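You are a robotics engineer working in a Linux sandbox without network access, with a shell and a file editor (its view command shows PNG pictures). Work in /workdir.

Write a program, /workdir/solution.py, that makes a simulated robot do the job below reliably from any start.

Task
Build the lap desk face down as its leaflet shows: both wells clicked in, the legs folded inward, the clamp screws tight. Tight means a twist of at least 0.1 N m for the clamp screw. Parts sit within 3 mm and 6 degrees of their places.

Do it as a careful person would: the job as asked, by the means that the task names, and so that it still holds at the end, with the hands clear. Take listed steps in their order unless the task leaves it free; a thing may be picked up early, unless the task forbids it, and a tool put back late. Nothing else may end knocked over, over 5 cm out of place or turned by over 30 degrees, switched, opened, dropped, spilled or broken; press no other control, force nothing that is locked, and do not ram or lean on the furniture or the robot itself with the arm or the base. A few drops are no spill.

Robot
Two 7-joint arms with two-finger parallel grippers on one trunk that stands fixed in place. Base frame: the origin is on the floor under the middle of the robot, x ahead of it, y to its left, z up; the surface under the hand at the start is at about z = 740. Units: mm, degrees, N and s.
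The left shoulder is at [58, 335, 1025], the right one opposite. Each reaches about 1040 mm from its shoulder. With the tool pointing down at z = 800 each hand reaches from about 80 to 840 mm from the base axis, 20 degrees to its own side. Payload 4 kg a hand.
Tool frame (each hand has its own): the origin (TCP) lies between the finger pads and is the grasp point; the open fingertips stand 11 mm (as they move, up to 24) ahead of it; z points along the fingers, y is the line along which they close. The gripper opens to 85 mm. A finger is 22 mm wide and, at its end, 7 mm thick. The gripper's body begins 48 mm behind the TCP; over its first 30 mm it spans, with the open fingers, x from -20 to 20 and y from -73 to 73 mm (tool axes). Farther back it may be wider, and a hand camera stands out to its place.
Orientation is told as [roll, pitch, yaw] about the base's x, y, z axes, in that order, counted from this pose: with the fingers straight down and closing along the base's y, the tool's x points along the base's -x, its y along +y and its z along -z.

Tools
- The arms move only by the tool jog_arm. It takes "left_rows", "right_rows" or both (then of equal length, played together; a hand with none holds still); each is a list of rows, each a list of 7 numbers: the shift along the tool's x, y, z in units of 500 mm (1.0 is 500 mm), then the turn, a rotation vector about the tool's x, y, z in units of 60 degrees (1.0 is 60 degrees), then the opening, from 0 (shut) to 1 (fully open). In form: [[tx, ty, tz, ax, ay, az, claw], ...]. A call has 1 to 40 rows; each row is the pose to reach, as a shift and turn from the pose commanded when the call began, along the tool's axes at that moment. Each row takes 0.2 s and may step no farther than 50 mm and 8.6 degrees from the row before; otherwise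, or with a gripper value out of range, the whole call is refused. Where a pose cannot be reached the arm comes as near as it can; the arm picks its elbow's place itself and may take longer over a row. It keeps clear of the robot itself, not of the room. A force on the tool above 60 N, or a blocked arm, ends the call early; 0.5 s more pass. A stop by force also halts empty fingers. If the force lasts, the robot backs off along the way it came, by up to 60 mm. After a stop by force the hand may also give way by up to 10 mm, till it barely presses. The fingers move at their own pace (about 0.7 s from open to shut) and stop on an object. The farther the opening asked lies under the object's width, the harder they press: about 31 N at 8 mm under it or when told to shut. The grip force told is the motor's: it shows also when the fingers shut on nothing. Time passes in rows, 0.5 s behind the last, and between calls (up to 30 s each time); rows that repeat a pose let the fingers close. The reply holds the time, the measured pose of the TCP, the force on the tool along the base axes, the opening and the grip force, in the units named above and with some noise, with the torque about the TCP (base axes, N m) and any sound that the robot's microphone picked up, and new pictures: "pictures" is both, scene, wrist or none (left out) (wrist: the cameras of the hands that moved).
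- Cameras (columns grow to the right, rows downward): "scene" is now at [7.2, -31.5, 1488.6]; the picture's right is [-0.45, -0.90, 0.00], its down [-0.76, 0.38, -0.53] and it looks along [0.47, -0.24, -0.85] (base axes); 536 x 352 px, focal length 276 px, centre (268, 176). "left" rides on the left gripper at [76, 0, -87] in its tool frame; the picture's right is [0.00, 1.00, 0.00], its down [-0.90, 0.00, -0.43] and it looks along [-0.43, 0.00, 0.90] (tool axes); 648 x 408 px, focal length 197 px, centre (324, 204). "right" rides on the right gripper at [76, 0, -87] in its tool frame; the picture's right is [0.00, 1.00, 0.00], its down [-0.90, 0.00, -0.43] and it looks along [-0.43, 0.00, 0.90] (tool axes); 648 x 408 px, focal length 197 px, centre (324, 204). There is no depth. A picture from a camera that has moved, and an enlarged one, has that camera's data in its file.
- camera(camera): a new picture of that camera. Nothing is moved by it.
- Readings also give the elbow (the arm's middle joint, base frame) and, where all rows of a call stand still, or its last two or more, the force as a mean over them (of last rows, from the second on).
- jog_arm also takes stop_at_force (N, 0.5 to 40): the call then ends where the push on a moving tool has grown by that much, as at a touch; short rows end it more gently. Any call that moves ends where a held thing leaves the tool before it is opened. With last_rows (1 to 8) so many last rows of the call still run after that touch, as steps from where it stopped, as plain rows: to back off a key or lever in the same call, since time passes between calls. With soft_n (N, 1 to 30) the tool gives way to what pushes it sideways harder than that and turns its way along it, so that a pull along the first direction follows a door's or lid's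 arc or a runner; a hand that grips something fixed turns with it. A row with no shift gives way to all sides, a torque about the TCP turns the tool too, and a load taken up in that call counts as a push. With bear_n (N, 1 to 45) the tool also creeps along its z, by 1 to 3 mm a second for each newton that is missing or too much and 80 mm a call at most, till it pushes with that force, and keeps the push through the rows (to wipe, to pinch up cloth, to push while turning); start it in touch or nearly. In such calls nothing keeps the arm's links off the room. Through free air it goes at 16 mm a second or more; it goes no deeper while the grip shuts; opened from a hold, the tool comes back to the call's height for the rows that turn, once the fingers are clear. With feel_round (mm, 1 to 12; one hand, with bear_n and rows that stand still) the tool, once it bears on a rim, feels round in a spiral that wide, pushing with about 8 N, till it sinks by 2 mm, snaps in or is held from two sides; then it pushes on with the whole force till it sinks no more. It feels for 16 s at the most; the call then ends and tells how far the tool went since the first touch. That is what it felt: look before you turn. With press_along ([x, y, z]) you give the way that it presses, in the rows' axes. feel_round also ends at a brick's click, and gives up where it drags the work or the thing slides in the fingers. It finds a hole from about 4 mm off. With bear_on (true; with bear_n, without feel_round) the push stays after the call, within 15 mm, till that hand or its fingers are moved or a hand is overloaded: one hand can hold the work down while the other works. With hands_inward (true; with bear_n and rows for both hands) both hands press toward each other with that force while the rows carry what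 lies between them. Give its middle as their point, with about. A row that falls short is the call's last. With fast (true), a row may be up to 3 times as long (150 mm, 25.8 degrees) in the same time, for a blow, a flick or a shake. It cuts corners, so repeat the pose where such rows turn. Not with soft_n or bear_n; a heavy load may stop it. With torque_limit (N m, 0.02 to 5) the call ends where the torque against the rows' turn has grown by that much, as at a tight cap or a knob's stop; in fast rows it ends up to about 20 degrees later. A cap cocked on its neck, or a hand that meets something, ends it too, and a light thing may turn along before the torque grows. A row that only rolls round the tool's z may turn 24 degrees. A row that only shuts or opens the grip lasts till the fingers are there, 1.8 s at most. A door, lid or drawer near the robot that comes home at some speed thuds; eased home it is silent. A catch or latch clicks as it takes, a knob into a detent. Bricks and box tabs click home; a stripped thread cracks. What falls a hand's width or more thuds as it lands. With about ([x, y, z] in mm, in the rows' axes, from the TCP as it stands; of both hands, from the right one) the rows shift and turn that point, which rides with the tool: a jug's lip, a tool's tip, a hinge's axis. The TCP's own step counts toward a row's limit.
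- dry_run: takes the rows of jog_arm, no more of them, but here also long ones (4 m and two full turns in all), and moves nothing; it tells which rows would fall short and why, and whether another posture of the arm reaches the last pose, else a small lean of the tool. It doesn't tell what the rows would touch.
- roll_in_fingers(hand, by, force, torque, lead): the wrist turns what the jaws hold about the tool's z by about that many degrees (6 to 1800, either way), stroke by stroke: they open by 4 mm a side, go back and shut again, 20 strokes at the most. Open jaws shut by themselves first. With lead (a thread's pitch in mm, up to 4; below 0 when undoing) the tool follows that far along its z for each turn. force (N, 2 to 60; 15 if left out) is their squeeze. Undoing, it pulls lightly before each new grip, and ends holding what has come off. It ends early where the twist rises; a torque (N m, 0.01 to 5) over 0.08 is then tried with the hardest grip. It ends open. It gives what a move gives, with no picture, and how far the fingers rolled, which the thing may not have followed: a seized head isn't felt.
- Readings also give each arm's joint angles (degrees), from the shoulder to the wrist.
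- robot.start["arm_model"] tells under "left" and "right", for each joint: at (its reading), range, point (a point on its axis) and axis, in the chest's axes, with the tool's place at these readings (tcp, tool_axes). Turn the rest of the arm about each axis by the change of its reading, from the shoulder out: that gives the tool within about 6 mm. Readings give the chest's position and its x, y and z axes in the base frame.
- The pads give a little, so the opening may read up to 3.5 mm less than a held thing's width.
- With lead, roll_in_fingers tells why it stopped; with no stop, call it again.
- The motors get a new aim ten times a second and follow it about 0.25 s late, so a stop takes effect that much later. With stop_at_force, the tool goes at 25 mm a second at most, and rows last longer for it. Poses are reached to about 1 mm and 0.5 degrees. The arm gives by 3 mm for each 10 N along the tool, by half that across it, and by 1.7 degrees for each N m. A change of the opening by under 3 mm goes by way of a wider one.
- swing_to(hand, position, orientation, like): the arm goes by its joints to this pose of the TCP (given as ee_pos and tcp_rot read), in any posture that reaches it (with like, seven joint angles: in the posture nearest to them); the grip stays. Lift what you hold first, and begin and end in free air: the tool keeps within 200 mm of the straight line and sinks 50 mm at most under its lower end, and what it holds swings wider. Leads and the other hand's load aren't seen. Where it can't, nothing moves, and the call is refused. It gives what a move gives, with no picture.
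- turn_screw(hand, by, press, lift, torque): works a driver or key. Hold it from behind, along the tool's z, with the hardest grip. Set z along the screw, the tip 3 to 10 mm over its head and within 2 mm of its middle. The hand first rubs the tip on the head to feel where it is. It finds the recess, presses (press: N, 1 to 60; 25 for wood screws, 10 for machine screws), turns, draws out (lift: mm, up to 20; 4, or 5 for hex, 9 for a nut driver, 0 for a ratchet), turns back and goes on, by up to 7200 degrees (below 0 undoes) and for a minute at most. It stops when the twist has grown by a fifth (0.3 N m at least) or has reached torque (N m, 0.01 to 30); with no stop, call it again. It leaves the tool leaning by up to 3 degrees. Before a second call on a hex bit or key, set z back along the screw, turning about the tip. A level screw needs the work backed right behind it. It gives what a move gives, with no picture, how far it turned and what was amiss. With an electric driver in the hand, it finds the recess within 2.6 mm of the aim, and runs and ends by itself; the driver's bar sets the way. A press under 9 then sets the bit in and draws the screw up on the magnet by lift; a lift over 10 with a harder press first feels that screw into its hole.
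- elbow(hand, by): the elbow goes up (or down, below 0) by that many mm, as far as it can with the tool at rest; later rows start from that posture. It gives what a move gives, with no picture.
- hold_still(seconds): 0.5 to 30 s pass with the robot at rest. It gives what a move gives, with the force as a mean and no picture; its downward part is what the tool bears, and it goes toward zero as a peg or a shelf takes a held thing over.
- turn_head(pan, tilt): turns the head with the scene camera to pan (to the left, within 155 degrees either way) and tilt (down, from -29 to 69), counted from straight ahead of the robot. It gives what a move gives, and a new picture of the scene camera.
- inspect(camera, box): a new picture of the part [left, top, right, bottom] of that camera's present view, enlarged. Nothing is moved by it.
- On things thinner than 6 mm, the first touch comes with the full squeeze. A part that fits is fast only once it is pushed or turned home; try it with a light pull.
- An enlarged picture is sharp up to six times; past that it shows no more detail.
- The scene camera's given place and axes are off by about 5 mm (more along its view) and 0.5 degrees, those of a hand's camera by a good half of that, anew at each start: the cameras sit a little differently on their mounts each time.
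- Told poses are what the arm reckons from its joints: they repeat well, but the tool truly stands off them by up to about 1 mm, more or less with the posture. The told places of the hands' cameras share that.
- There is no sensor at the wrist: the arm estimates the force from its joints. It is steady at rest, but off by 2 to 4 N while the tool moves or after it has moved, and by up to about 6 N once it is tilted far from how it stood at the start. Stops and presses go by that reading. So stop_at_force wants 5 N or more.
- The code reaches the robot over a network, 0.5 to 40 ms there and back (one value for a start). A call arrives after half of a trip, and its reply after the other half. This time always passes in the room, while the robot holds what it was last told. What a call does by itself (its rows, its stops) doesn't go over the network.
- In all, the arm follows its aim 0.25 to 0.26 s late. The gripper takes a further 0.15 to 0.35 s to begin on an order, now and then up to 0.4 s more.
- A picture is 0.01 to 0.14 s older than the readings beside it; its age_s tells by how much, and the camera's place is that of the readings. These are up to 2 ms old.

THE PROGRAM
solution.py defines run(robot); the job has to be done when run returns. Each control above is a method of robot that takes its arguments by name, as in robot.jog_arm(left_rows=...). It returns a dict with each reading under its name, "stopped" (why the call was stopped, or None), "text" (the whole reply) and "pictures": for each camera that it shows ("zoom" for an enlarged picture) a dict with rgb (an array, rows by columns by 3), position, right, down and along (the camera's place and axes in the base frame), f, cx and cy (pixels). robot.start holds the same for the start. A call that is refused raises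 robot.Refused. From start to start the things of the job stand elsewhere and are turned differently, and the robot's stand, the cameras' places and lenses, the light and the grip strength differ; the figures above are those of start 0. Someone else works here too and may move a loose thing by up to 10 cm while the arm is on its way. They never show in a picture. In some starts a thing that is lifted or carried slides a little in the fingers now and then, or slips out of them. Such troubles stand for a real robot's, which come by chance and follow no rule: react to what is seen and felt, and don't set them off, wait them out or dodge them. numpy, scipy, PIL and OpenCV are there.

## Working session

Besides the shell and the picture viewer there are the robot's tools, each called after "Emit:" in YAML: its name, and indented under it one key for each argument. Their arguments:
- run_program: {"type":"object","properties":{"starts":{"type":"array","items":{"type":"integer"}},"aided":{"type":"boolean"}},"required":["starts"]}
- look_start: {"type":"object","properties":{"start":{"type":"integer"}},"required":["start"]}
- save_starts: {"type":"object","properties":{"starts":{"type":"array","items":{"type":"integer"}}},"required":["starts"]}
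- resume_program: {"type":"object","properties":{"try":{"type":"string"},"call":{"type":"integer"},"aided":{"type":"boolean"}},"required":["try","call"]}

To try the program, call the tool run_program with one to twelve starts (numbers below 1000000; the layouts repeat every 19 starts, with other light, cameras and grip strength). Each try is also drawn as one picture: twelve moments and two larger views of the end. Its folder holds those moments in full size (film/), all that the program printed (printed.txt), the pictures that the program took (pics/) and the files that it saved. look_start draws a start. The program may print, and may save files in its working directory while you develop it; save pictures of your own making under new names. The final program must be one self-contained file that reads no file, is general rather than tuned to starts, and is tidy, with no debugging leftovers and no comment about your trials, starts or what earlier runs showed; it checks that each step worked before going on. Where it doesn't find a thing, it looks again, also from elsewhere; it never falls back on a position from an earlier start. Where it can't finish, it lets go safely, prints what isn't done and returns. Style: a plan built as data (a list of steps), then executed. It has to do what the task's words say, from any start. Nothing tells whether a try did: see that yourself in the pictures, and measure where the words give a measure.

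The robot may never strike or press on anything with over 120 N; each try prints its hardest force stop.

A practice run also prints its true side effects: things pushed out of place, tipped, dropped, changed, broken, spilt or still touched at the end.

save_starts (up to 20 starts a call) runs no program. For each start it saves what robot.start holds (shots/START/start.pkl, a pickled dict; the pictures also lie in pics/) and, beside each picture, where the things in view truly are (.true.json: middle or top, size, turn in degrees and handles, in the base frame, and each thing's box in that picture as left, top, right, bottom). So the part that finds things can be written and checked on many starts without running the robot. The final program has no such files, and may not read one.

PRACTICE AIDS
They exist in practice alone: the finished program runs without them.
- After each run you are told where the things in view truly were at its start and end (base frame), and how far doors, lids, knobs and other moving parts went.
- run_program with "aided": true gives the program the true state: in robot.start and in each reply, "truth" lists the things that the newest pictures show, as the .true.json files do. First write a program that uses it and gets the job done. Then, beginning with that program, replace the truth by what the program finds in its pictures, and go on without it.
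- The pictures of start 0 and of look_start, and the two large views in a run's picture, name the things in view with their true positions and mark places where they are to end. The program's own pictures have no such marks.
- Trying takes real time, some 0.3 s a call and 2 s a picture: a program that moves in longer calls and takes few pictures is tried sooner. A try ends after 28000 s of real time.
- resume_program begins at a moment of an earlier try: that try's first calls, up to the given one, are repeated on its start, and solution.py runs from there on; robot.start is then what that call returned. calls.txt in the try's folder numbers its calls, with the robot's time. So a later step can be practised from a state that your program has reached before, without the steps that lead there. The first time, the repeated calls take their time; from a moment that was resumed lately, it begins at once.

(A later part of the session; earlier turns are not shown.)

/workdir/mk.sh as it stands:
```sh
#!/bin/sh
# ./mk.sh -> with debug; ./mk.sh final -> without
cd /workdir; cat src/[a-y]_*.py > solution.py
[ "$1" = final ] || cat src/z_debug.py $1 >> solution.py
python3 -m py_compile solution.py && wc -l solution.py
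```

Emit:
run_program:
  starts: [128,129,133,134,135,136,138,139,140,141,142,143]
  aided: true

```text
start 128: the program ran to its end; ended at 1326 s after 746 calls; force stops 0; side effects: none; picture: runs/047_start128/film.png
truly, at the start (base frame, mm): desk board middle [445.0, 45.0, 755.0], turned -86.0 degrees; folding leg middle [400.0, -349.0, 745.0], turned -91.0 degrees; folding leg middle [607.0, -345.0, 745.0], turned -100.0 degrees; leg clamp middle [602.0, 164.0, 744.0], turned 178.0 degrees; leg clamp middle [507.0, -187.0, 744.0], turned 158.0 degrees; leg clamp middle [446.0, -196.0, 744.0], turned -99.0 degrees; leg clamp middle [587.0, -226.0, 744.0], turned -111.0 degrees; clamp screw middle [591.0, 127.0, 751.0], turned 39.0 degrees; clamp screw middle [618.0, -168.0, 751.0], turned -17.0 degrees; clamp screw middle [683.0, 140.0, 751.0], turned -57.0 degrees; clamp screw middle [652.0, -172.0, 751.0], turned 167.0 degrees; pen well middle [643.0, -92.0, 753.0], turned -112.0 degrees; crayon well middle [740.0, -179.0, 752.0], turned 155.0 degrees; bangle middle [625.0, 300.0, 747.0], turned 130.0 degrees; bangle middle [620.0, 395.0, 747.0], turned -150.0 degrees; bangle middle [720.0, 300.0, 747.0], turned -173.0 degrees
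truly, at the end (base frame, mm): desk board middle [445.0, 46.0, 755.0], turned -87.0 degrees; folding leg middle [442.0, 126.0, 757.0], turned -87.0 degrees; folding leg middle [449.0, -35.0, 757.0], turned 93.0 degrees; leg clamp middle [491.0, 188.0, 767.0], turned 94.0 degrees; leg clamp middle [386.0, 183.0, 767.0], turned -87.0 degrees; leg clamp middle [504.0, -91.0, 767.0], turned -87.0 degrees; leg clamp middle [399.0, -97.0, 767.0], turned 92.0 degrees; clamp screw middle [490.0, 200.0, 765.0], turned -71.0 degrees; clamp screw middle [386.0, 196.0, 765.0], turned -166.0 degrees; clamp screw middle [400.0, -109.0, 765.0], turned 59.0 degrees; pen well middle [449.0, -32.0, 757.0], turned 160.0 degrees; crayon well middle [442.0, 124.0, 756.0], turned -88.0 degrees
fit pen well: the pen well is not where it was
sim 1326 real 1531 cpu 33

start 129: the program ran to its end; ended at 1652 s after 852 calls; force stops 0; side effects: none; picture: runs/047_start129/film.png
truly, at the start (base frame, mm): desk board middle [452.0, -131.0, 755.0], turned -90.0 degrees; folding leg middle [476.0, -392.0, 745.0], turned -89.0 degrees; folding leg middle [702.0, -397.0, 745.0], turned -105.0 degrees; leg clamp middle [460.0, 106.0, 744.0], turned 100.0 degrees; leg clamp middle [662.0, 130.0, 744.0], turned -44.0 degrees; leg clamp middle [807.0, 66.0, 744.0], turned 95.0 degrees; leg clamp middle [664.0, -110.0, 744.0], turned -4.0 degrees; clamp screw middle [588.0, -105.0, 751.0], turned 91.0 degrees; clamp screw middle [764.0, -183.0, 751.0], turned 161.0 degrees; clamp screw middle [711.0, -218.0, 751.0], turned 168.0 degrees; clamp screw middle [506.0, 173.0, 751.0], turned 154.0 degrees; pen well middle [640.0, -251.0, 753.0], turned -153.0 degrees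; crayon well middle [663.0, -168.0, 752.0], turned -93.0 degrees; bangle middle [625.0, 250.0, 747.0], turned 130.0 degrees; screw holder middle [670.0, 0.0, 746.0], turned -90.0 degrees; bangle middle [720.0, 250.0, 747.0], turned -173.0 degrees
truly, at the end (base frame, mm): desk board middle [453.0, -117.0, 755.0], turned -89.0 degrees; folding leg middle [454.0, -197.0, 757.0], turned 91.0 degrees; folding leg middle [452.0, -37.0, 757.0], turned -90.0 degrees; leg clamp middle [400.0, 23.0, 767.0], turned -89.0 degrees; leg clamp middle [503.0, 24.0, 767.0], turned 92.0 degrees; leg clamp middle [507.0, -256.0, 767.0], turned 91.0 degrees; leg clamp middle [403.0, -257.0, 767.0], turned 90.0 degrees; clamp screw middle [504.0, 36.0, 765.0], turned -14.0 degrees; clamp screw middle [507.0, -269.0, 765.0], turned 56.0 degrees; clamp screw middle [400.0, 35.0, 765.0], turned 49.0 degrees; pen well middle [454.0, -195.0, 757.0], turned 117.0 degrees; crayon well middle [452.0, -39.0, 756.0], turned 90.0 degrees
fit leg 1: the leg slipped out of the fingers
fit leg 1: the right hand did not get there: stopped (right hand): the held thing left the tool; the commanded pose is now the measured one
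fit clamp 2: the clamp slipped out of the fingers
fit clamp 2: the fingers did not get the clamp
sim 1652 real 1770 cpu 71

start 133: the program ran to its end; ended at 1343 s after 781 calls; force stops 0; side effects: none; picture: runs/047_start133/film.png
truly, at the start (base frame, mm): desk board middle [336.0, -109.0, 755.0], turned -94.0 degrees; folding leg middle [335.0, -434.0, 745.0], turned -115.0 degrees; folding leg middle [612.0, -414.0, 745.0], turned -103.0 degrees; leg clamp middle [389.0, 153.0, 744.0], turned 158.0 degrees; leg clamp middle [522.0, -94.0, 744.0], turned -7.0 degrees; leg clamp middle [507.0, 103.0, 744.0], turned 104.0 degrees; leg clamp middle [611.0, 143.0, 744.0], turned -54.0 degrees; clamp screw middle [465.0, 117.0, 751.0], turned 125.0 degrees; clamp screw middle [663.0, -279.0, 751.0], turned -66.0 degrees; clamp screw middle [503.0, 0.0, 751.0], turned 69.0 degrees; clamp screw middle [627.0, -212.0, 751.0], turned 61.0 degrees; pen well middle [535.0, -247.0, 753.0], turned 98.0 degrees; crayon well middle [536.0, -169.0, 752.0], turned -85.0 degrees; bangle middle [525.0, 250.0, 747.0], turned 130.0 degrees; bangle middle [620.0, 250.0, 747.0], turned -173.0 degrees; bangle middle [520.0, 345.0, 747.0], turned -150.0 degrees
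truly, at the end (base frame, mm): desk board middle [334.0, -110.0, 755.0], turned -94.0 degrees; folding leg middle [329.0, -190.0, 757.0], turned 86.0 degrees; folding leg middle [339.0, -30.0, 757.0], turned -94.0 degrees; leg clamp middle [292.0, 34.0, 767.0], turned -94.0 degrees; leg clamp middle [376.0, -253.0, 767.0], turned 84.0 degrees; leg clamp middle [273.0, -245.0, 767.0], turned -95.0 degrees; leg clamp middle [395.0, 26.0, 767.0], turned 86.0 degrees; clamp screw middle [293.0, 46.0, 765.0], turned 10.0 degrees; clamp screw middle [272.0, -258.0, 765.0], turned 177.0 degrees; clamp screw middle [375.0, -266.0, 765.0], turned -12.0 degrees; pen well middle [329.0, -188.0, 757.0], turned 3.0 degrees; crayon well middle [340.0, -32.0, 756.0], turned 86.0 degrees; bangle middle [520.0, 345.0, 747.0], turned -150.0 degrees; bangle middle [525.0, 250.0, 747.0], turned 130.0 degrees
put in screw 2: the screw is not where it was
sim 1343 real 1549 cpu 37

start 134: the program ran to its end; ended at 1292 s after 717 calls; force stops 0; side effects: none; picture: runs/047_start134/film.png
truly, at the start (base frame, mm): desk board middle [332.0, -60.0, 755.0], turned -92.0 degrees; folding leg middle [312.0, -347.0, 745.0], turned -81.0 degrees; folding leg middle [568.0, -359.0, 745.0], turned -79.0 degrees; leg clamp middle [477.0, 76.0, 744.0], turned -98.0 degrees; leg clamp middle [367.0, 139.0, 744.0], turned 1.0 degrees; leg clamp middle [498.0, -9.0, 744.0], turned 27.0 degrees; leg clamp middle [521.0, -77.0, 744.0], turned -170.0 degrees; clamp screw middle [569.0, 196.0, 751.0], turned 87.0 degrees; clamp screw middle [612.0, -100.0, 751.0], turned -65.0 degrees; clamp screw middle [503.0, 203.0, 751.0], turned 24.0 degrees; clamp screw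 middle [638.0, -249.0, 751.0], turned -19.0 degrees; pen well middle [527.0, -168.0, 753.0], turned -102.0 degrees; crayon well middle [621.0, -178.0, 752.0], turned -4.0 degrees; bangle middle [525.0, 300.0, 747.0], turned 130.0 degrees; bangle middle [620.0, 300.0, 747.0], turned -173.0 degrees; bangle middle [520.0, 395.0, 747.0], turned -150.0 degrees
truly, at the end (base frame, mm): desk board middle [329.0, -52.0, 755.0], turned -93.0 degrees; folding leg middle [325.0, -132.0, 757.0], turned 88.0 degrees; folding leg middle [332.0, 28.0, 757.0], turned -93.0 degrees; leg clamp middle [387.0, 85.0, 767.0], turned 88.0 degrees; leg clamp middle [283.0, 90.0, 767.0], turned -93.0 degrees; leg clamp middle [270.0, -189.0, 767.0], turned -93.0 degrees; leg clamp middle [374.0, -194.0, 767.0], turned 88.0 degrees; clamp screw middle [269.0, -202.0, 765.0], turned -175.0 degrees; clamp screw middle [373.0, -207.0, 765.0], turned -129.0 degrees; pen well middle [325.0, -130.0, 757.0], turned 165.0 degrees; crayon well middle [332.0, 25.0, 756.0], turned 87.0 degrees; bangle middle [520.0, 395.0, 747.0], turned -150.0 degrees; bangle middle [525.0, 300.0, 747.0], turned 130.0 degrees
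sim 1292 real 1492 cpu 28

start 135: the program ran to its end; ended at 1530 s after 840 calls; force stops 0; side effects: none; picture: runs/047_start135/film.png
truly, at the start (base frame, mm): desk board middle [395.0, -67.0, 755.0], turned -86.0 degrees; folding leg middle [371.0, -367.0, 745.0], turned -17.0 degrees; folding leg middle [646.0, -327.0, 745.0], turned -102.0 degrees; leg clamp middle [509.0, 207.0, 744.0], turned 163.0 degrees; leg clamp middle [556.0, -62.0, 744.0], turned -3.0 degrees; leg clamp middle [452.0, 193.0, 744.0], turned -83.0 degrees; leg clamp middle [633.0, -147.0, 744.0], turned -98.0 degrees; clamp screw middle [487.0, 139.0, 751.0], turned -144.0 degrees; clamp screw middle [586.0, -134.0, 751.0], turned -74.0 degrees; clamp screw middle [540.0, -133.0, 751.0], turned 105.0 degrees; clamp screw middle [574.0, 155.0, 751.0], turned -174.0 degrees; pen well middle [571.0, -200.0, 753.0], turned -89.0 degrees; crayon well middle [712.0, -138.0, 752.0], turned 79.0 degrees; screw holder middle [620.0, 50.0, 746.0], turned -90.0 degrees; assembly screwdriver middle [706.0, 25.0, 755.0], turned -82.0 degrees; bangle middle [575.0, 300.0, 747.0], turned 130.0 degrees
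truly, at the end (base frame, mm): desk board middle [390.0, -67.0, 755.0], turned -84.0 degrees; folding leg middle [399.0, -146.0, 757.0], turned 96.0 degrees; folding leg middle [382.0, 13.0, 757.0], turned -84.0 degrees; leg clamp middle [323.0, 67.0, 767.0], turned -84.0 degrees; leg clamp middle [457.0, -200.0, 767.0], turned -83.0 degrees; leg clamp middle [426.0, 77.0, 767.0], turned 96.0 degrees; leg clamp middle [354.0, -211.0, 767.0], turned -85.0 degrees; clamp screw middle [355.0, -224.0, 765.0], turned -178.0 degrees; clamp screw middle [458.0, -213.0, 765.0], turned 1.0 degrees; pen well middle [398.0, -144.0, 757.0], turned -173.0 degrees; crayon well middle [382.0, 11.0, 756.0], turned -84.0 degrees; bangle middle [570.0, 395.0, 747.0], turned -150.0 degrees; bangle middle [575.0, 300.0, 747.0], turned 130.0 degrees
fit leg 2: the leg is not where it was
sim 1530 real 1814 cpu 36

start 136: the program ran to its end; ended at 1394 s after 743 calls; force stops 0; side effects: none; picture: runs/047_start136/film.png
truly, at the start (base frame, mm): desk board middle [388.0, -45.0, 755.0], turned -95.0 degrees; folding leg middle [378.0, -321.0, 745.0], turned -88.0 degrees; folding leg middle [600.0, -388.0, 745.0], turned -136.0 degrees; leg clamp middle [552.0, 67.0, 744.0], turned -37.0 degrees; leg clamp middle [704.0, -116.0, 744.0], turned -155.0 degrees; leg clamp middle [691.0, -240.0, 744.0], turned 106.0 degrees; leg clamp middle [479.0, 226.0, 744.0], turned 164.0 degrees; clamp screw middle [659.0, -59.0, 751.0], turned -45.0 degrees; clamp screw middle [535.0, 128.0, 751.0], turned 50.0 degrees; clamp screw middle [617.0, -161.0, 751.0], turned -71.0 degrees; clamp screw middle [553.0, 202.0, 751.0], turned 69.0 degrees; pen well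 middle [564.0, -205.0, 753.0], turned 84.0 degrees; crayon well middle [603.0, -111.0, 752.0], turned -101.0 degrees; bangle middle [575.0, 300.0, 747.0], turned 130.0 degrees; bangle middle [570.0, 395.0, 747.0], turned -150.0 degrees; bangle middle [670.0, 300.0, 747.0], turned -173.0 degrees
truly, at the end (base frame, mm): desk board middle [384.0, -45.0, 755.0], turned -95.0 degrees; folding leg middle [377.0, -124.0, 757.0], turned 86.0 degrees; folding leg middle [390.0, 35.0, 757.0], turned -94.0 degrees; leg clamp middle [447.0, 90.0, 767.0], turned 86.0 degrees; leg clamp middle [321.0, -180.0, 767.0], turned 87.0 degrees; leg clamp middle [425.0, -189.0, 767.0], turned 86.0 degrees; leg clamp middle [343.0, 99.0, 767.0], turned -94.0 degrees; clamp screw middle [320.0, -193.0, 765.0], turned -153.0 degrees; clamp screw middle [344.0, 112.0, 765.0], turned -58.0 degrees; clamp screw middle [424.0, -201.0, 765.0], turned -178.0 degrees; clamp screw middle [448.0, 103.0, 765.0], turned -39.0 degrees; pen well middle [378.0, -122.0, 757.0], turned -9.0 degrees; crayon well middle [390.0, 33.0, 756.0], turned 85.0 degrees; bangle middle [570.0, 395.0, 747.0], turned -150.0 degrees; bangle middle [575.0, 300.0, 747.0], turned 130.0 degrees
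sim 1394 real 1638 cpu 27

start 138: the program ran to its end; ended at 1357 s after 726 calls; force stops 0; side effects: none; picture: runs/047_start138/film.png
truly, at the start (base frame, mm): desk board middle [356.0, -44.0, 755.0], turned -90.0 degrees; folding leg middle [323.0, -337.0, 745.0], turned -105.0 degrees; folding leg middle [605.0, -357.0, 745.0], turned -80.0 degrees; leg clamp middle [410.0, 186.0, 744.0], turned -119.0 degrees; leg clamp middle [517.0, -13.0, 744.0], turned -178.0 degrees; leg clamp middle [679.0, 167.0, 744.0], turned 172.0 degrees; leg clamp middle [498.0, 52.0, 744.0], turned -106.0 degrees; clamp screw middle [614.0, -143.0, 751.0], turned -45.0 degrees; clamp screw middle [494.0, -145.0, 751.0], turned -49.0 degrees; clamp screw middle [520.0, 143.0, 751.0], turned 162.0 degrees; clamp screw middle [593.0, -58.0, 751.0], turned -30.0 degrees; pen well middle [548.0, -192.0, 753.0], turned 96.0 degrees; crayon well middle [665.0, -196.0, 752.0], turned 12.0 degrees; bangle middle [525.0, 300.0, 747.0], turned 130.0 degrees; bangle middle [620.0, 300.0, 747.0], turned -173.0 degrees; bangle middle [520.0, 395.0, 747.0], turned -150.0 degrees
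truly, at the end (base frame, mm): desk board middle [358.0, -43.0, 755.0], turned -91.0 degrees; folding leg middle [358.0, -124.0, 757.0], turned 89.0 degrees; folding leg middle [358.0, 37.0, 757.0], turned -91.0 degrees; leg clamp middle [306.0, 97.0, 767.0], turned 89.0 degrees; leg clamp middle [304.0, -182.0, 767.0], turned 90.0 degrees; leg clamp middle [408.0, -184.0, 767.0], turned -90.0 degrees; leg clamp middle [411.0, 96.0, 767.0], turned 90.0 degrees; clamp screw middle [408.0, -197.0, 765.0], turned -151.0 degrees; clamp screw middle [304.0, -196.0, 765.0], turned -155.0 degrees; pen well middle [357.0, -121.0, 757.0], turned 6.0 degrees; crayon well middle [358.0, 35.0, 756.0], turned -91.0 degrees; bangle middle [520.0, 395.0, 747.0], turned -150.0 degrees; bangle middle [525.0, 300.0, 747.0], turned 130.0 degrees
sim 1357 real 1565 cpu 27

start 139: the program ran to its end; ended at 1435 s after 805 calls; force stops 0; side effects: none; picture: runs/047_start139/film.png
truly, at the start (base frame, mm): desk board middle [385.0, -98.0, 755.0], turned -94.0 degrees; folding leg middle [357.0, -420.0, 745.0], turned 2.0 degrees; folding leg middle [644.0, -389.0, 745.0], turned 100.0 degrees; leg clamp middle [759.0, 62.0, 744.0], turned -5.0 degrees; leg clamp middle [560.0, 40.0, 744.0], turned 29.0 degrees; leg clamp middle [638.0, 126.0, 744.0], turned -36.0 degrees; leg clamp middle [549.0, -115.0, 744.0], turned -109.0 degrees; clamp screw middle [463.0, 107.0, 751.0], turned 154.0 degrees; clamp screw middle [376.0, -296.0, 751.0], turned 0.0 degrees; clamp screw middle [644.0, -146.0, 751.0], turned -88.0 degrees; clamp screw middle [636.0, -102.0, 751.0], turned -124.0 degrees; pen well middle [570.0, -208.0, 753.0], turned 100.0 degrees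; crayon well middle [477.0, -447.0, 752.0], turned 165.0 degrees; screw holder middle [620.0, 0.0, 746.0], turned -90.0 degrees; bangle middle [575.0, 250.0, 747.0], turned 130.0 degrees; assembly screwdriver middle [694.0, -54.0, 755.0], turned -86.0 degrees
truly, at the end (base frame, mm): desk board middle [384.0, -93.0, 755.0], turned -95.0 degrees; folding leg middle [378.0, -173.0, 757.0], turned 85.0 degrees; folding leg middle [391.0, -13.0, 757.0], turned -95.0 degrees; leg clamp middle [426.0, -236.0, 767.0], turned -95.0 degrees; leg clamp middle [447.0, 43.0, 767.0], turned -95.0 degrees; leg clamp middle [344.0, 51.0, 767.0], turned 86.0 degrees; leg clamp middle [322.0, -228.0, 767.0], turned 84.0 degrees; clamp screw middle [345.0, 64.0, 765.0], turned 41.0 degrees; clamp screw middle [424.0, -249.0, 765.0], turned -114.0 degrees; pen well middle [378.0, -170.0, 757.0], turned 0.0 degrees; crayon well middle [391.0, -15.0, 756.0], turned -95.0 degrees; bangle middle [570.0, 345.0, 747.0], turned -150.0 degrees
fit leg 1: the leg slipped out of the fingers
fit leg 1: the right hand did not get there: stopped in row 1 (right hand): the held thing left the tool; the commanded pose is now the measured one
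sim 1435 real 1628 cpu 46

start 140: the program ran to its end; ended at 1306 s after 762 calls; force stops 0; side effects: none; picture: runs/047_start140/film.png
truly, at the start (base frame, mm): desk board middle [344.0, -26.0, 755.0], turned -91.0 degrees; folding leg middle [334.0, -359.0, 745.0], turned -162.0 degrees; folding leg middle [549.0, -385.0, 745.0], turned -45.0 degrees; leg clamp middle [517.0, 90.0, 744.0], turned 9.0 degrees; leg clamp middle [512.0, -13.0, 744.0], turned 132.0 degrees; leg clamp middle [644.0, 176.0, 744.0], turned 2.0 degrees; leg clamp middle [587.0, -211.0, 744.0], turned -19.0 degrees; clamp screw middle [467.0, 234.0, 751.0], turned -81.0 degrees; clamp screw middle [647.0, -136.0, 751.0], turned -36.0 degrees; clamp screw middle [530.0, 186.0, 751.0], turned -162.0 degrees; clamp screw middle [493.0, 31.0, 751.0], turned -52.0 degrees; pen well middle [510.0, -230.0, 753.0], turned -81.0 degrees; crayon well middle [540.0, -124.0, 752.0], turned -89.0 degrees; bangle middle [525.0, 300.0, 747.0], turned 130.0 degrees; bangle middle [620.0, 300.0, 747.0], turned -173.0 degrees; bangle middle [520.0, 395.0, 747.0], turned -150.0 degrees
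truly, at the end (base frame, mm): desk board middle [342.0, -28.0, 755.0], turned -93.0 degrees; folding leg middle [346.0, 52.0, 757.0], turned -93.0 degrees; folding leg middle [338.0, -108.0, 757.0], turned 87.0 degrees; leg clamp middle [297.0, 114.0, 767.0], turned 87.0 degrees; leg clamp middle [282.0, -165.0, 767.0], turned -95.0 degrees; leg clamp middle [401.0, 108.0, 767.0], turned -95.0 degrees; leg clamp middle [386.0, -170.0, 767.0], turned -92.0 degrees; clamp screw middle [282.0, -178.0, 765.0], turned -155.0 degrees; clamp screw middle [386.0, -183.0, 765.0], turned 18.0 degrees; pen well middle [338.0, -106.0, 757.0], turned -173.0 degrees; crayon well middle [346.0, 50.0, 756.0], turned 87.0 degrees; bangle middle [520.0, 395.0, 747.0], turned -150.0 degrees; bangle middle [525.0, 300.0, 747.0], turned 130.0 degrees
put in screw 3: the screw is not where it was
sim 1306 real 1473 cpu 33

start 141: the program ran to its end; ended at 1282 s after 713 calls; force stops 0; side effects: none; picture: runs/047_start141/film.png
truly, at the start (base frame, mm): desk board middle [350.0, -74.0, 755.0], turned -93.0 degrees; folding leg middle [335.0, -352.0, 745.0], turned -102.0 degrees; folding leg middle [547.0, -404.0, 745.0], turned -85.0 degrees; leg clamp middle [560.0, 167.0, 744.0], turned 56.0 degrees; leg clamp middle [648.0, -141.0, 744.0], turned -104.0 degrees; leg clamp middle [567.0, -48.0, 744.0], turned 28.0 degrees; leg clamp middle [507.0, 77.0, 744.0], turned 123.0 degrees; clamp screw middle [399.0, 226.0, 751.0], turned -33.0 degrees; clamp screw middle [644.0, 156.0, 751.0], turned -63.0 degrees; clamp screw middle [580.0, -184.0, 751.0], turned 111.0 degrees; clamp screw middle [464.0, 213.0, 751.0], turned -84.0 degrees; pen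 well middle [563.0, -250.0, 753.0], turned -39.0 degrees; crayon well middle [561.0, -120.0, 752.0], turned -79.0 degrees; bangle middle [525.0, 300.0, 747.0], turned 130.0 degrees; screw holder middle [570.0, 50.0, 746.0], turned -90.0 degrees; bangle middle [620.0, 300.0, 747.0], turned -173.0 degrees
truly, at the end (base frame, mm): desk board middle [349.0, -75.0, 755.0], turned -95.0 degrees; folding leg middle [342.0, -155.0, 757.0], turned 85.0 degrees; folding leg middle [356.0, 5.0, 757.0], turned -95.0 degrees; leg clamp middle [309.0, 69.0, 767.0], turned -94.0 degrees; leg clamp middle [389.0, -218.0, 767.0], turned -94.0 degrees; leg clamp middle [285.0, -209.0, 767.0], turned -96.0 degrees; leg clamp middle [412.0, 60.0, 767.0], turned -95.0 degrees; clamp screw middle [284.0, -222.0, 765.0], turned 179.0 degrees; clamp screw middle [388.0, -231.0, 765.0], turned -6.0 degrees; pen well middle [342.0, -152.0, 757.0], turned -133.0 degrees; crayon well middle [355.0, 3.0, 756.0], turned 85.0 degrees; bangle middle [520.0, 395.0, 747.0], turned -150.0 degrees; bangle middle [525.0, 300.0, 747.0], turned 130.0 degrees
sim 1282 real 1422 cpu 28

start 142: the program ran to its end; ended at 1275 s after 727 calls; force stops 0; side effects: none; picture: runs/047_start142/film.png
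truly, at the start (base frame, mm): desk board middle [387.0, -99.0, 755.0], turned -91.0 degrees; folding leg middle [360.0, -364.0, 745.0], turned -86.0 degrees; folding leg middle [567.0, -431.0, 745.0], turned -83.0 degrees; leg clamp middle [698.0, 134.0, 744.0], turned -161.0 degrees; leg clamp middle [632.0, -209.0, 744.0], turned 9.0 degrees; leg clamp middle [508.0, 134.0, 744.0], turned -56.0 degrees; leg clamp middle [770.0, -148.0, 744.0], turned 163.0 degrees; clamp screw middle [529.0, -75.0, 751.0], turned -89.0 degrees; clamp screw middle [574.0, 180.0, 751.0], turned 86.0 degrees; clamp screw middle [528.0, 33.0, 751.0], turned 25.0 degrees; clamp screw middle [572.0, -56.0, 751.0], turned 17.0 degrees; pen well middle [605.0, -287.0, 753.0], turned 127.0 degrees; crayon well middle [588.0, -128.0, 752.0], turned 25.0 degrees; bangle middle [575.0, 250.0, 747.0], turned 130.0 degrees; screw holder middle [620.0, 0.0, 746.0], turned -90.0 degrees; bangle middle [570.0, 345.0, 747.0], turned -150.0 degrees
truly, at the end (base frame, mm): desk board middle [388.0, -100.0, 755.0], turned -92.0 degrees; folding leg middle [386.0, -180.0, 757.0], turned 89.0 degrees; folding leg middle [390.0, -20.0, 757.0], turned -92.0 degrees; leg clamp middle [443.0, 39.0, 767.0], turned 89.0 degrees; leg clamp middle [332.0, -238.0, 767.0], turned -90.0 degrees; leg clamp middle [340.0, 41.0, 767.0], turned 87.0 degrees; leg clamp middle [436.0, -242.0, 767.0], turned 90.0 degrees; clamp screw middle [436.0, -254.0, 765.0], turned 78.0 degrees; clamp screw middle [332.0, -252.0, 765.0], turned -101.0 degrees; pen well middle [386.0, -178.0, 757.0], turned 35.0 degrees; crayon well middle [390.0, -22.0, 756.0], turned -92.0 degrees; bangle middle [570.0, 345.0, 747.0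], turned -150.0 degrees
sim 1275 real 1471 cpu 27

start 143: the program ran to its end; ended at 1326 s after 724 calls; force stops 0; side effects: none; picture: runs/047_start143/film.png
truly, at the start (base frame, mm): desk board middle [341.0, -81.0, 755.0], turned -87.0 degrees; folding leg middle [334.0, -364.0, 745.0], turned 105.0 degrees; folding leg middle [567.0, -397.0, 745.0], turned 92.0 degrees; leg clamp middle [514.0, -10.0, 744.0], turned 172.0 degrees; leg clamp middle [566.0, 204.0, 744.0], turned 137.0 degrees; leg clamp middle [495.0, 57.0, 744.0], turned -57.0 degrees; leg clamp middle [524.0, -132.0, 744.0], turned 96.0 degrees; clamp screw middle [449.0, 194.0, 751.0], turned -36.0 degrees; clamp screw middle [483.0, 120.0, 751.0], turned -122.0 degrees; clamp screw middle [355.0, 176.0, 751.0], turned -64.0 degrees; clamp screw middle [523.0, 110.0, 751.0], turned 162.0 degrees; pen well middle [533.0, -255.0, 753.0], turned 24.0 degrees; crayon well middle [620.0, -163.0, 752.0], turned -103.0 degrees; screw holder middle [570.0, 50.0, 746.0], turned -90.0 degrees; assembly screwdriver middle [643.0, 3.0, 755.0], turned -97.0 degrees; bangle middle [525.0, 300.0, 747.0], turned 130.0 degrees
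truly, at the end (base frame, mm): desk board middle [338.0, -82.0, 755.0], turned -87.0 degrees; folding leg middle [335.0, -2.0, 757.0], turned -87.0 degrees; folding leg middle [342.0, -162.0, 757.0], turned 93.0 degrees; leg clamp middle [397.0, -219.0, 767.0], turned -87.0 degrees; leg clamp middle [279.0, 55.0, 767.0], turned -88.0 degrees; leg clamp middle [383.0, 60.0, 767.0], turned 94.0 degrees; leg clamp middle [293.0, -224.0, 767.0], turned 91.0 degrees; clamp screw middle [279.0, 68.0, 765.0], turned -167.0 degrees; clamp screw middle [294.0, -237.0, 765.0], turned 104.0 degrees; pen well middle [342.0, -160.0, 757.0], turned -64.0 degrees; crayon well middle [334.0, -4.0, 756.0], turned 93.0 degrees; bangle middle [520.0, 395.0, 747.0], turned -150.0 degrees; bangle middle [525.0, 300.0, 747.0], turned 130.0 degrees
sim 1326 real 1581 cpu 27
```

```bash
cd /workdir; ./mk.sh final; grep -l "leant on" runs/047_*/log.txt; for s in 129 139; do echo == $s; n=$(grep -n -m1 "slipped out" runs/047_start$s/log.txt | cut -d: -f1); sed -n "$((n-9)),$((n+22))p" runs/047_start$s/log.txt | grep -v "CLEAR\|truth" | cut -c1-290; done
```

```text
1515 solution.py
== 129
 134.7 #67    r swing   p[714.1, -337.2, 811.5] r[0.1, 0.0, 165.3] F[1.4, 0.7, -0.9] T-0.04 g30.0/0.0 q3,7=0.4,-13.8 ey-339
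 135.8 #68    r jog_a 3x[-0.0, -0.0, 0.0, 0.0, 0.0, 0.0, 30.0]  p[714.1, -337.0, 811.8] r[0.1, 0.0, 165.3] F[0.6, 0.2, -0.1] T-0.17 g30.0/0.1 q3,7=0.4,-13.8 ey-339
 137.2 #69    r jog_a 2x[0.0, 0.0, 0.0, 0.0, 0.0, 0.0, 24.0]  p[714.2, -337.0, 811.8] r[0.1, 0.0, 165.3] F[0.8, -0.4, 0.1] T-0.15 g23.9/0.0 q3,7=0.4,-13.8 ey-339
 137.2 #70 SEE 014 see_loose leg s0.71 mid[ 702.07 -395.48  744.93] ypr[-104.8    0.     0. ] d[ 2.99 -0.23 -0.07] TRUE [702, -397, 745] y-105 t0
 138.2 #71    r jog_a 2x[2.8, -0.6, 10.1, -0.0, -0.0, -0.1, 24.0]  p[717.2, -337.1, 801.2] r[0.1, -0.1, 165.3] F[0.8, -0.6, -0.6] T0.17 g23.9/0.1 q3,7=0.4,-13.8 ey-339
 140.7 #72    r jog_a 10x[-0.0, -0.0, 36.0, 0.0, 0.0, -0.0, 24.0] {'stop_at_force': 7} p[717.3, -337.2, 765.6] r[0.1, 0.0, 165.3] F[1.8, -0.8, 0.3] T0.13 g23.9/0.1 q3,7=0.5,-13.8 ey-339
 142.1 #73    r jog_a 2x[0.0, 0.0, 0.0, 0.0, 0.0, 0.0, 0.0]  p[717.1, -337.2, 765.6] r[0.0, -0.1, 165.3] F[1.5, 0.4, -2.1] T0.13 g10.1/20.3 q3,7=0.5,-13.8 ey-339
 143.8 #74    r jog_a 6x[0.0, -0.0, -58.0, 0.0, -0.0, -0.0, 0.0]  p[717.1, -337.2, 824.4] r[0.1, 0.0, 165.3] F[1.6, -0.2, -1.8] T-0.16 g0.0/15.6 q3,7=0.5,-13.8 ey-339
 143.8 #74 !! pick the leg slipped out of the fingers
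 143.8 #74 !! fit the leg slipped out of the fingers
 143.8 #74 == look_over_table
 144.5 #75    r swing   p[717.1, -337.2, 824.1] r[0.1, 0.0, 165.3] F[1.8, -0.2, -2.0] T-0.15 g0.0/15.7 q3,7=0.5,-13.8 ey-339 stopped (right hand): the held thing left the tool; the commanded pose is now the measured one
 144.5 #75 !! look_over_table the right hand did not get there: stopped (right hand): the held thing left the tool; the commanded pose is now the measured one
 144.5 #75 == look_over_table
 150.7 #76    r swing   p[479.7, -365.1, 1180.4] r[0.1, 0.0, -90.1] F[3.5, -1.8, -0.2] T-0.06 g0.0/15.5 q3,7=-1.4,94.6 ey-347
 151.8 #77    r jog_a 3x[0.0, 0.0, 0.0, -0.0, 0.0, -0.0, 0.0]  p[479.9, -365.0, 1180.3] r[0.0, 0.0, -90.1] F[3.4, -2.0, -0.6] T-0.07 g0.0/15.2 q3,7=-1.4,94.5 ey-347
 152.8 #84 == calibrate_hand right
 157.7 #85    r swing   p[451.4, -129.9, 879.8] r[-0.2, -0.1, -42.4] F[0.2, -2.0, 0.8] T0.1 g0.0/15.6 q3,7=1.1,111.0 ey-241
 158.9 #86    r jog_a 3x[0.0, 0.0, 0.0, 0.0, 0.0, 0.0, 0.0]  p[451.7, -130.0, 880.3] r[-0.1, -0.1, -42.5] F[0.3, -2.6, -0.3] T0.04 g0.0/15.6 q3,7=1.1,111.1 ey-241
 160.6 #87    r jog_a 2x[0.0, 0.0, 0.0, 0.0, 0.0, 0.0, 85.0]  p[451.7, -130.0, 880.3] r[-0.1, -0.1, -42.5] F[0.1, -2.6, 0.0] T0.05 g85.3/0.0 q3,7=1.1,111.1 ey-241
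 166.9 #89    r swing   p[451.6, -130.2, 880.3] r[-0.2, -0.1, -152.2] F[1.5, -0.1, -0.2] T-0.22 g85.3/0.0 q3,7=0.5,1.5 ey-243
 168.0 #90    r jog_a 3x[0.0, -0.0, 0.0, 0.0, 0.0, 0.0, 85.0]  p[451.7, -130.3, 880.3] r[-0.2, -0.1, -152.2] F[1.3, 0.2, -0.6] T-0.23 g85.3/0.1 q3,7=0.5,1.6 ey-243
 174.2 #92    r swing   p[451.3, -129.9, 880.2] r[-0.2, -0.1, 98.0] F[2.7, -0.4, -0.2] T-0.03 g85.3/0.1 q3,7=1.9,-107.7 ey-240
 175.4 #93    r jog_a 3x[0.0, 0.0, 0.0, 0.0, 0.0, 0.0, 85.0]  p[451.3, -130.0, 880.2] r[-0.2, -0.1, 98.0] F[2.7, 0.1, -0.1] T0.01 g85.3/0.0 q3,7=1.9,-107.7 ey-240
 175.4 #94 SEE 015 calibrate_hand board s0.94 mid[ 451.43 -129.89  746.12] ypr[-90.34   0.05  -0.07] d[-0.14  0.16  4.6 ] TRUE [452, -131, 755] y-90 t0
 175.4 #94 SEE 016 calibrate_hand board s0.94 mid[ 451.56 -129.97  746.19] ypr[-90.29   0.03   0.03] d[-0.01  0.08  4.67] TRUE [452, -131, 755] y-90 t0
== 139
 133.6 #68    r swing   p[650.7, -420.8, 811.7] r[0.1, -0.2, -170.1] F[0.9, 1.2, 0.1] T-0.01 g30.0/0.0 q3,7=-0.1,18.5 ey-386
 134.9 #69    r jog_a 4x[-4.2, 24.9, 0.0, 0.0, 0.0, 0.0, 30.0]  p[650.9, -446.3, 811.6] r[0.2, -0.1, -170.1] F[0.7, 1.0, 0.3] T0.15 g30.0/0.1 q3,7=-0.2,20.8 ey-400
 136.2 #70    r jog_a 2x[0.0, 0.0, 0.0, 0.0, 0.0, 0.0, 24.0]  p[650.9, -446.4, 811.6] r[0.2, -0.1, -170.1] F[0.6, 1.0, 0.3] T0.16 g24.0/0.1 q3,7=-0.2,20.8 ey-400
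 136.2 #71 SEE 014 see_loose leg s0.65 mid[ 644.65 -387.73  744.64] ypr[99.34  0.    0.  ] d[ 4.12 -0.45 -0.36] TRUE [644, -389, 745] y100 t0
 137.3 #72    r jog_a 2x[3.7, 1.1, 10.4, 0.0, -0.0, 0.3, 24.0]  p[654.3, -446.2, 801.2] r[0.2, -0.2, -170.6] F[0.2, 0.5, 1.3] T0.0 g24.0/0.1 q3,7=0.0,20.4 ey-400
 139.8 #73    r jog_a 10x[-0.0, 0.0, 36.0, -0.0, 0.0, -0.0, 24.0] {'stop_at_force': 7} p[654.1, -446.4, 764.7] r[0.2, -0.2, -170.6] F[0.3, -0.1, 0.1] T0.13 g24.0/0.0 q3,7=0.0,20.3 ey-403
 141.3 #74    r jog_a 2x[0.0, 0.0, 0.0, 0.0, 0.0, 0.0, 0.0]  p[654.5, -446.2, 765.8] r[0.2, -0.2, -170.6] F[0.2, -0.2, -0.6] T-0.03 g10.0/26.7 q3,7=0.0,20.4 ey-403
 143.0 #75    r jog_a 6x[0.0, 0.0, -58.0, -0.0, 0.0, -0.0, 0.0]  p[654.7, -447.2, 823.6] r[-0.2, 0.0, -170.6] F[0.4, -0.2, -1.6] T0.08 g0.0/21.8 q3,7=-0.4,20.7 ey-401
 143.0 #75 !! pick the leg slipped out of the fingers
 143.0 #75 !! fit the leg slipped out of the fingers
 143.0 #75 == look_over_table
 143.7 #76    r jog_a 4x[4.2, -25.4, 0.0, 0.0, -0.0, 0.0, 0.0]  p[654.6, -447.2, 823.2] r[-0.3, 0.0, -170.6] F[0.7, 0.6, -0.2] T0.01 g0.0/21.5 q3,7=-0.4,20.7 ey-402 stopped in row 1 (right hand): the held thing left the tool; the commanded pose is now the measured one
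 143.7 #76 !! look_over_table the right hand did not get there: stopped in row 1 (right hand): the held thing left the tool; the commanded pose is now the measured one
 143.7 #76 == look_over_table
 145.0 #77    r jog_a 4x[4.2, -25.6, 0.1, -0.3, 0.0, 0.0, 0.0]  p[654.3, -421.0, 823.7] r[0.2, -0.1, -170.5] F[0.1, -0.3, -1.1] T0.13 g0.0/22.1 q3,7=-0.1,18.0 ey-385
 149.6 #78    r swing   p[480.0, -365.0, 1180.7] r[0.0, -0.2, -89.9] F[1.4, 1.2, -0.8] T-0.13 g0.0/21.6 q3,7=-3.0,94.2 ey-349
 150.7 #79    r jog_a 3x[0.0, -0.0, 0.0, -0.0, 0.0, -0.0, 0.0]  p[480.2, -365.0, 1180.3] r[-0.1, -0.2, -89.9] F[1.0, 1.2, -0.8] T-0.12 g0.0/21.6 q3,7=-3.0,94.2 ey-349
 151.7 #86 == calibrate_hand right
 156.8 #87    r swing   p[383.9, -96.5, 879.5] r[-0.1, 0.0, -33.6] F[1.0, -0.7, 0.8] T0.13 g0.0/21.9 q3,7=0.0,110.8 ey-233
 157.9 #88    r jog_a 3x[0.0, -0.0, 0.0, 0.0, 0.0, 0.0, 0.0]  p[384.2, -96.6, 879.9] r[-0.1, 0.0, -33.6] F[0.8, -0.7, 0.3] T0.1 g0.0/21.5 q3,7=0.0,110.8 ey-233
 159.8 #89    r jog_a 2x[0.0, 0.0, 0.0, 0.0, 0.0, 0.0, 85.0]  p[384.2, -96.6, 879.9] r[-0.1, 0.0, -33.6] F[0.9, -0.5, 0.2] T0.04 g85.2/0.1 q3,7=0.0,110.8 ey-233
 166.1 #91    r swing   p[384.6, -96.9, 880.3] r[0.0, -0.1, -143.5] F[0.0, 0.0, 0.4] T0.11 g85.2/0.0 q3,7=-0.2,1.0 ey-234
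 167.3 #92    r jog_a 3x[0.0, 0.0, 0.0, 0.0, -0.0, 0.0, 85.0]  p[384.6, -96.9, 880.4] r[0.0, 0.0, -143.4] F[0.0, 0.1, 0.2] T0.11 g85.2/0.1 q3,7=-0.2,1.1 ey-234
 173.4 #94    r swing   p[383.8, -97.2, 880.3] r[-0.2, -0.1, 106.5] F[0.9, 0.6, -0.1] T0.14 g85.2/0.0 q3,7=1.9,-107.9 ey-231
 174.6 #95    r jog_a 3x[-0.0, 0.0, 0.0, 0.0, 0.0, 0.0, 85.0]  p[383.9, -97.3, 880.1] r[-0.1, -0.1, 106.5] F[0.8, 0.4, 0.1] T0.15 g85.2/0.0 q3,7=1.8,-107.9 ey-231
 174.6 #96 SEE 015 calibrate_hand board s0.91 mid[383.81 -96.99 746.02] ypr[-94.2    0.07  -0.04] d[-0.25  0.11  4.54] TRUE [384, -97, 755] y-94 t0
 174.6 #96 SEE 016 calibrate_hand board s0.88 mid[383.88 -97.02 745.92] ypr[-94.18   0.08   0.01] d[-0.18  0.09  4.45] TRUE [384, -97, 755] y-94 t0
```

```bash
cd /workdir && for s in 129 139; do echo == $s; grep "see_loose leg\|see_load leg" runs/047_start$s/log.txt | cut -c1-190; done; for s in 129 134 139 135; do echo == $s; grep -h "see_board\|== tighten\|== fit" runs/047_start$s/log.txt | sed -E 's/.*(#[0-9]+) SEE.*TRUE (.*)/\1 \2/; s/.*== //' | awk '{k=$0; sub(/^#[0-9]+ /,"",k); if(k!=p || $1!~/^#/) printf "%s | ", $0; if($1~/^#/) p=k}' | sed 's/, 755//g; s/ t0//g'; echo; done
```

```text
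== 129
 137.2 #70 SEE 014 see_loose leg s0.71 mid[ 702.07 -395.48  744.93] ypr[-104.8    0.     0. ] d[ 2.99 -0.23 -0.07] TRUE [702, -397, 745] y-105 t0
 245.2 #127 SEE 021 see_loose leg s0.76 mid[ 704.28 -389.57  744.8 ] ypr[-104.8    0.     0. ] d[ 3.39 -0.45 -0.2 ] TRUE [704, -390, 745] y-105 t0
 257.0 #135 SEE 022 see_load leg s0.84 mid[452.81 -50.46 802.81] ypr[-90.23  -0.28   0.1 ] d[-0.22 -0.18 -0.3 ] TRUE [453, -51, 804] y-90 t0
 257.0 #135 SEE 023 see_load leg s0.84 mid[452.82 -50.47 802.71] ypr[-90.25  -0.38  -0.03] d[-0.2  -0.19 -0.4 ] TRUE [453, -51, 804] y-90 t0
 274.2 #148 SEE 027 see_loose leg s0.77 mid[ 476.41 -390.85  744.66] ypr[-88.84   0.     0.  ] d[ 0.85 -0.19 -0.34] TRUE [476, -392, 745] y-89 t0
 292.2 #156 SEE 028 see_load leg s0.86 mid[ 450.83 -210.51  801.49] ypr[89.42  0.1  -0.28] d[-0.23 -0.06 -1.64] TRUE [451, -211, 802] y89 t1
 292.2 #156 SEE 029 see_load leg s0.63 mid[ 451.09 -210.35  801.37] ypr[89.38 -3.55  2.05] d[ 0.03  0.1  -1.76] TRUE [451, -211, 802] y89 t1
== 139
 136.2 #71 SEE 014 see_loose leg s0.65 mid[ 644.65 -387.73  744.64] ypr[99.34  0.    0.  ] d[ 4.12 -0.45 -0.36] TRUE [644, -389, 745] y100 t0
 243.9 #129 SEE 021 see_loose leg s0.66 mid[ 645.27 -389.89  744.69] ypr[98.53  0.    0.  ] d[ 3.25  2.73 -0.31] TRUE [645, -391, 745] y99 t0
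 259.6 #137 SEE 022 see_load leg s0.87 mid[388.76 -17.87 797.23] ypr[-94.15   4.32   0.09] d[-0.43  0.25 -5.75] TRUE [390, -18, 798] y-94 t4
 259.6 #137 SEE 023 see_load leg s0.88 mid[388.73 -17.9  796.75] ypr[-94.06   3.95   0.29] d[-0.46  0.22 -6.23] TRUE [390, -18, 798] y-94 t4
 285.6 #152 SEE 027 see_loose leg s0.80 mid[ 336.17 -397.67  744.81] ypr[2.88 0.   0.  ] d[ 3.16 -1.42 -0.19] TRUE [336, -397, 745] y3 t0
 299.2 #160 SEE 028 see_load leg s0.75 mid[ 377.93 -177.19  800.43] ypr[85.9   3.11 -0.11] d[ 0.09 -0.52 -2.68] TRUE [378, -177, 803] y86 t0
 299.2 #160 SEE 029 see_load leg s0.76 mid[ 377.95 -176.66  799.78] ypr[85.66  3.18 -0.51] d[ 0.11  0.01 -3.32] TRUE [378, -177, 803] y86 t0
== 129
fit pen well | #38 [452, -131] y-90 | fit crayon well | fit leg 1 | fit leg 1 | fit leg 2 | fit clamp 1 | fit clamp 2 | fit clamp 2 | fit clamp 2 | #269 [453, -123] y-89 | fit clamp 3 | fit clamp 4 | fit screw 1 | tighten screw 1 | fit screw 2 | tighten screw 2 | #509 [453, -122] y-89 | #532 [453, -120] y-89 | #562 [453, -119] y-89 | fit screw 3 | tighten screw 3 | #664 [452, -119] y-89 | fit screw 4 | tighten screw 4 | #794 [453, -118] y-89 | #816 [454, -118] y-89 | #823 [453, -117] y-90 | #829 [453, -117] y-89 | 
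== 134
fit pen well | #37 [332, -60] y-92 | #44 [331, -60] y-92 | fit crayon well | fit leg 1 | fit leg 2 | fit clamp 1 | fit clamp 2 | fit clamp 3 | fit clamp 4 | fit screw 1 | tighten screw 1 | #293 [331, -59] y-93 | #306 [330, -59] y-92 | fit screw 2 | #341 [330, -58] y-92 | #348 [330, -59] y-92 | tighten screw 2 | #381 [330, -58] y-92 | #403 [328, -58] y-92 | #418 [327, -58] y-92 | #445 [326, -58] y-92 | fit screw 3 | #468 [326, -57] y-92 | #475 [326, -58] y-92 | tighten screw 3 | #508 [328, -55] y-92 | #531 [329, -53] y-92 | #554 [329, -52] y-92 | #561 [329, -51] y-92 | #567 [329, -52] y-92 | fit screw 4 | tighten screw 4 | #638 [329, -52] y-93 | #660 [329, -52] y-92 | #680 [329, -52] y-93 | #686 [329, -51] y-92 | #692 [329, -52] y-93 | #699 [329, -53] y-93 | 
== 139
fit pen well | #38 [385, -98] y-94 | fit crayon well | #66 [384, -97] y-94 | fit leg 1 | fit leg 1 | fit leg 2 | fit clamp 1 | fit clamp 2 | fit clamp 3 | fit clamp 4 | fit screw 1 | #271 [385, -97] y-94 | tighten screw 1 | #326 [385, -97] y-93 | #346 [386, -96] y-94 | #352 [385, -97] y-93 | #358 [386, -96] y-94 | fit screw 2 | tighten screw 2 | #437 [386, -95] y-94 | #459 [384, -95] y-94 | #481 [383, -96] y-94 | #487 [383, -95] y-94 | fit screw 3 | tighten screw 3 | #593 [384, -95] y-94 | #607 [383, -95] y-95 | #613 [384, -95] y-95 | #643 [383, -95] y-95 | fit screw 4 | #672 [384, -95] y-94 | #679 [383, -95] y-95 | tighten screw 4 | #712 [384, -94] y-95 | #734 [384, -93] y-95 | #755 [385, -92] y-94 | #761 [384, -92] y-95 | #779 [384, -93] y-95 | #791 [384, -92] y-95 | 
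== 135
fit pen well | #38 [395, -67] y-86 | fit crayon well | fit leg 1 | fit leg 2 | fit leg 2 | fit clamp 1 | fit clamp 2 | fit clamp 3 | fit clamp 4 | fit screw 1 | tighten screw 1 | #266 [394, -67] y-86 | #288 [394, -68] y-86 | #311 [393, -67] y-86 | #334 [391, -68] y-85 | #372 [390, -68] y-85 | #387 [389, -68] y-85 | #402 [388, -69] y-84 | #417 [387, -69] y-84 | fit screw 2 | #457 [386, -69] y-84 | tighten screw 2 | #490 [387, -69] y-84 | #512 [386, -69] y-84 | fit screw 3 | tighten screw 3 | #620 [387, -69] y-84 | #689 [388, -68] y-84 | #695 [387, -68] y-84 | fit screw 4 | #727 [388, -68] y-84 | tighten screw 4 | #804 [389, -68] y-84 | #819 [390, -67] y-84 | 
```

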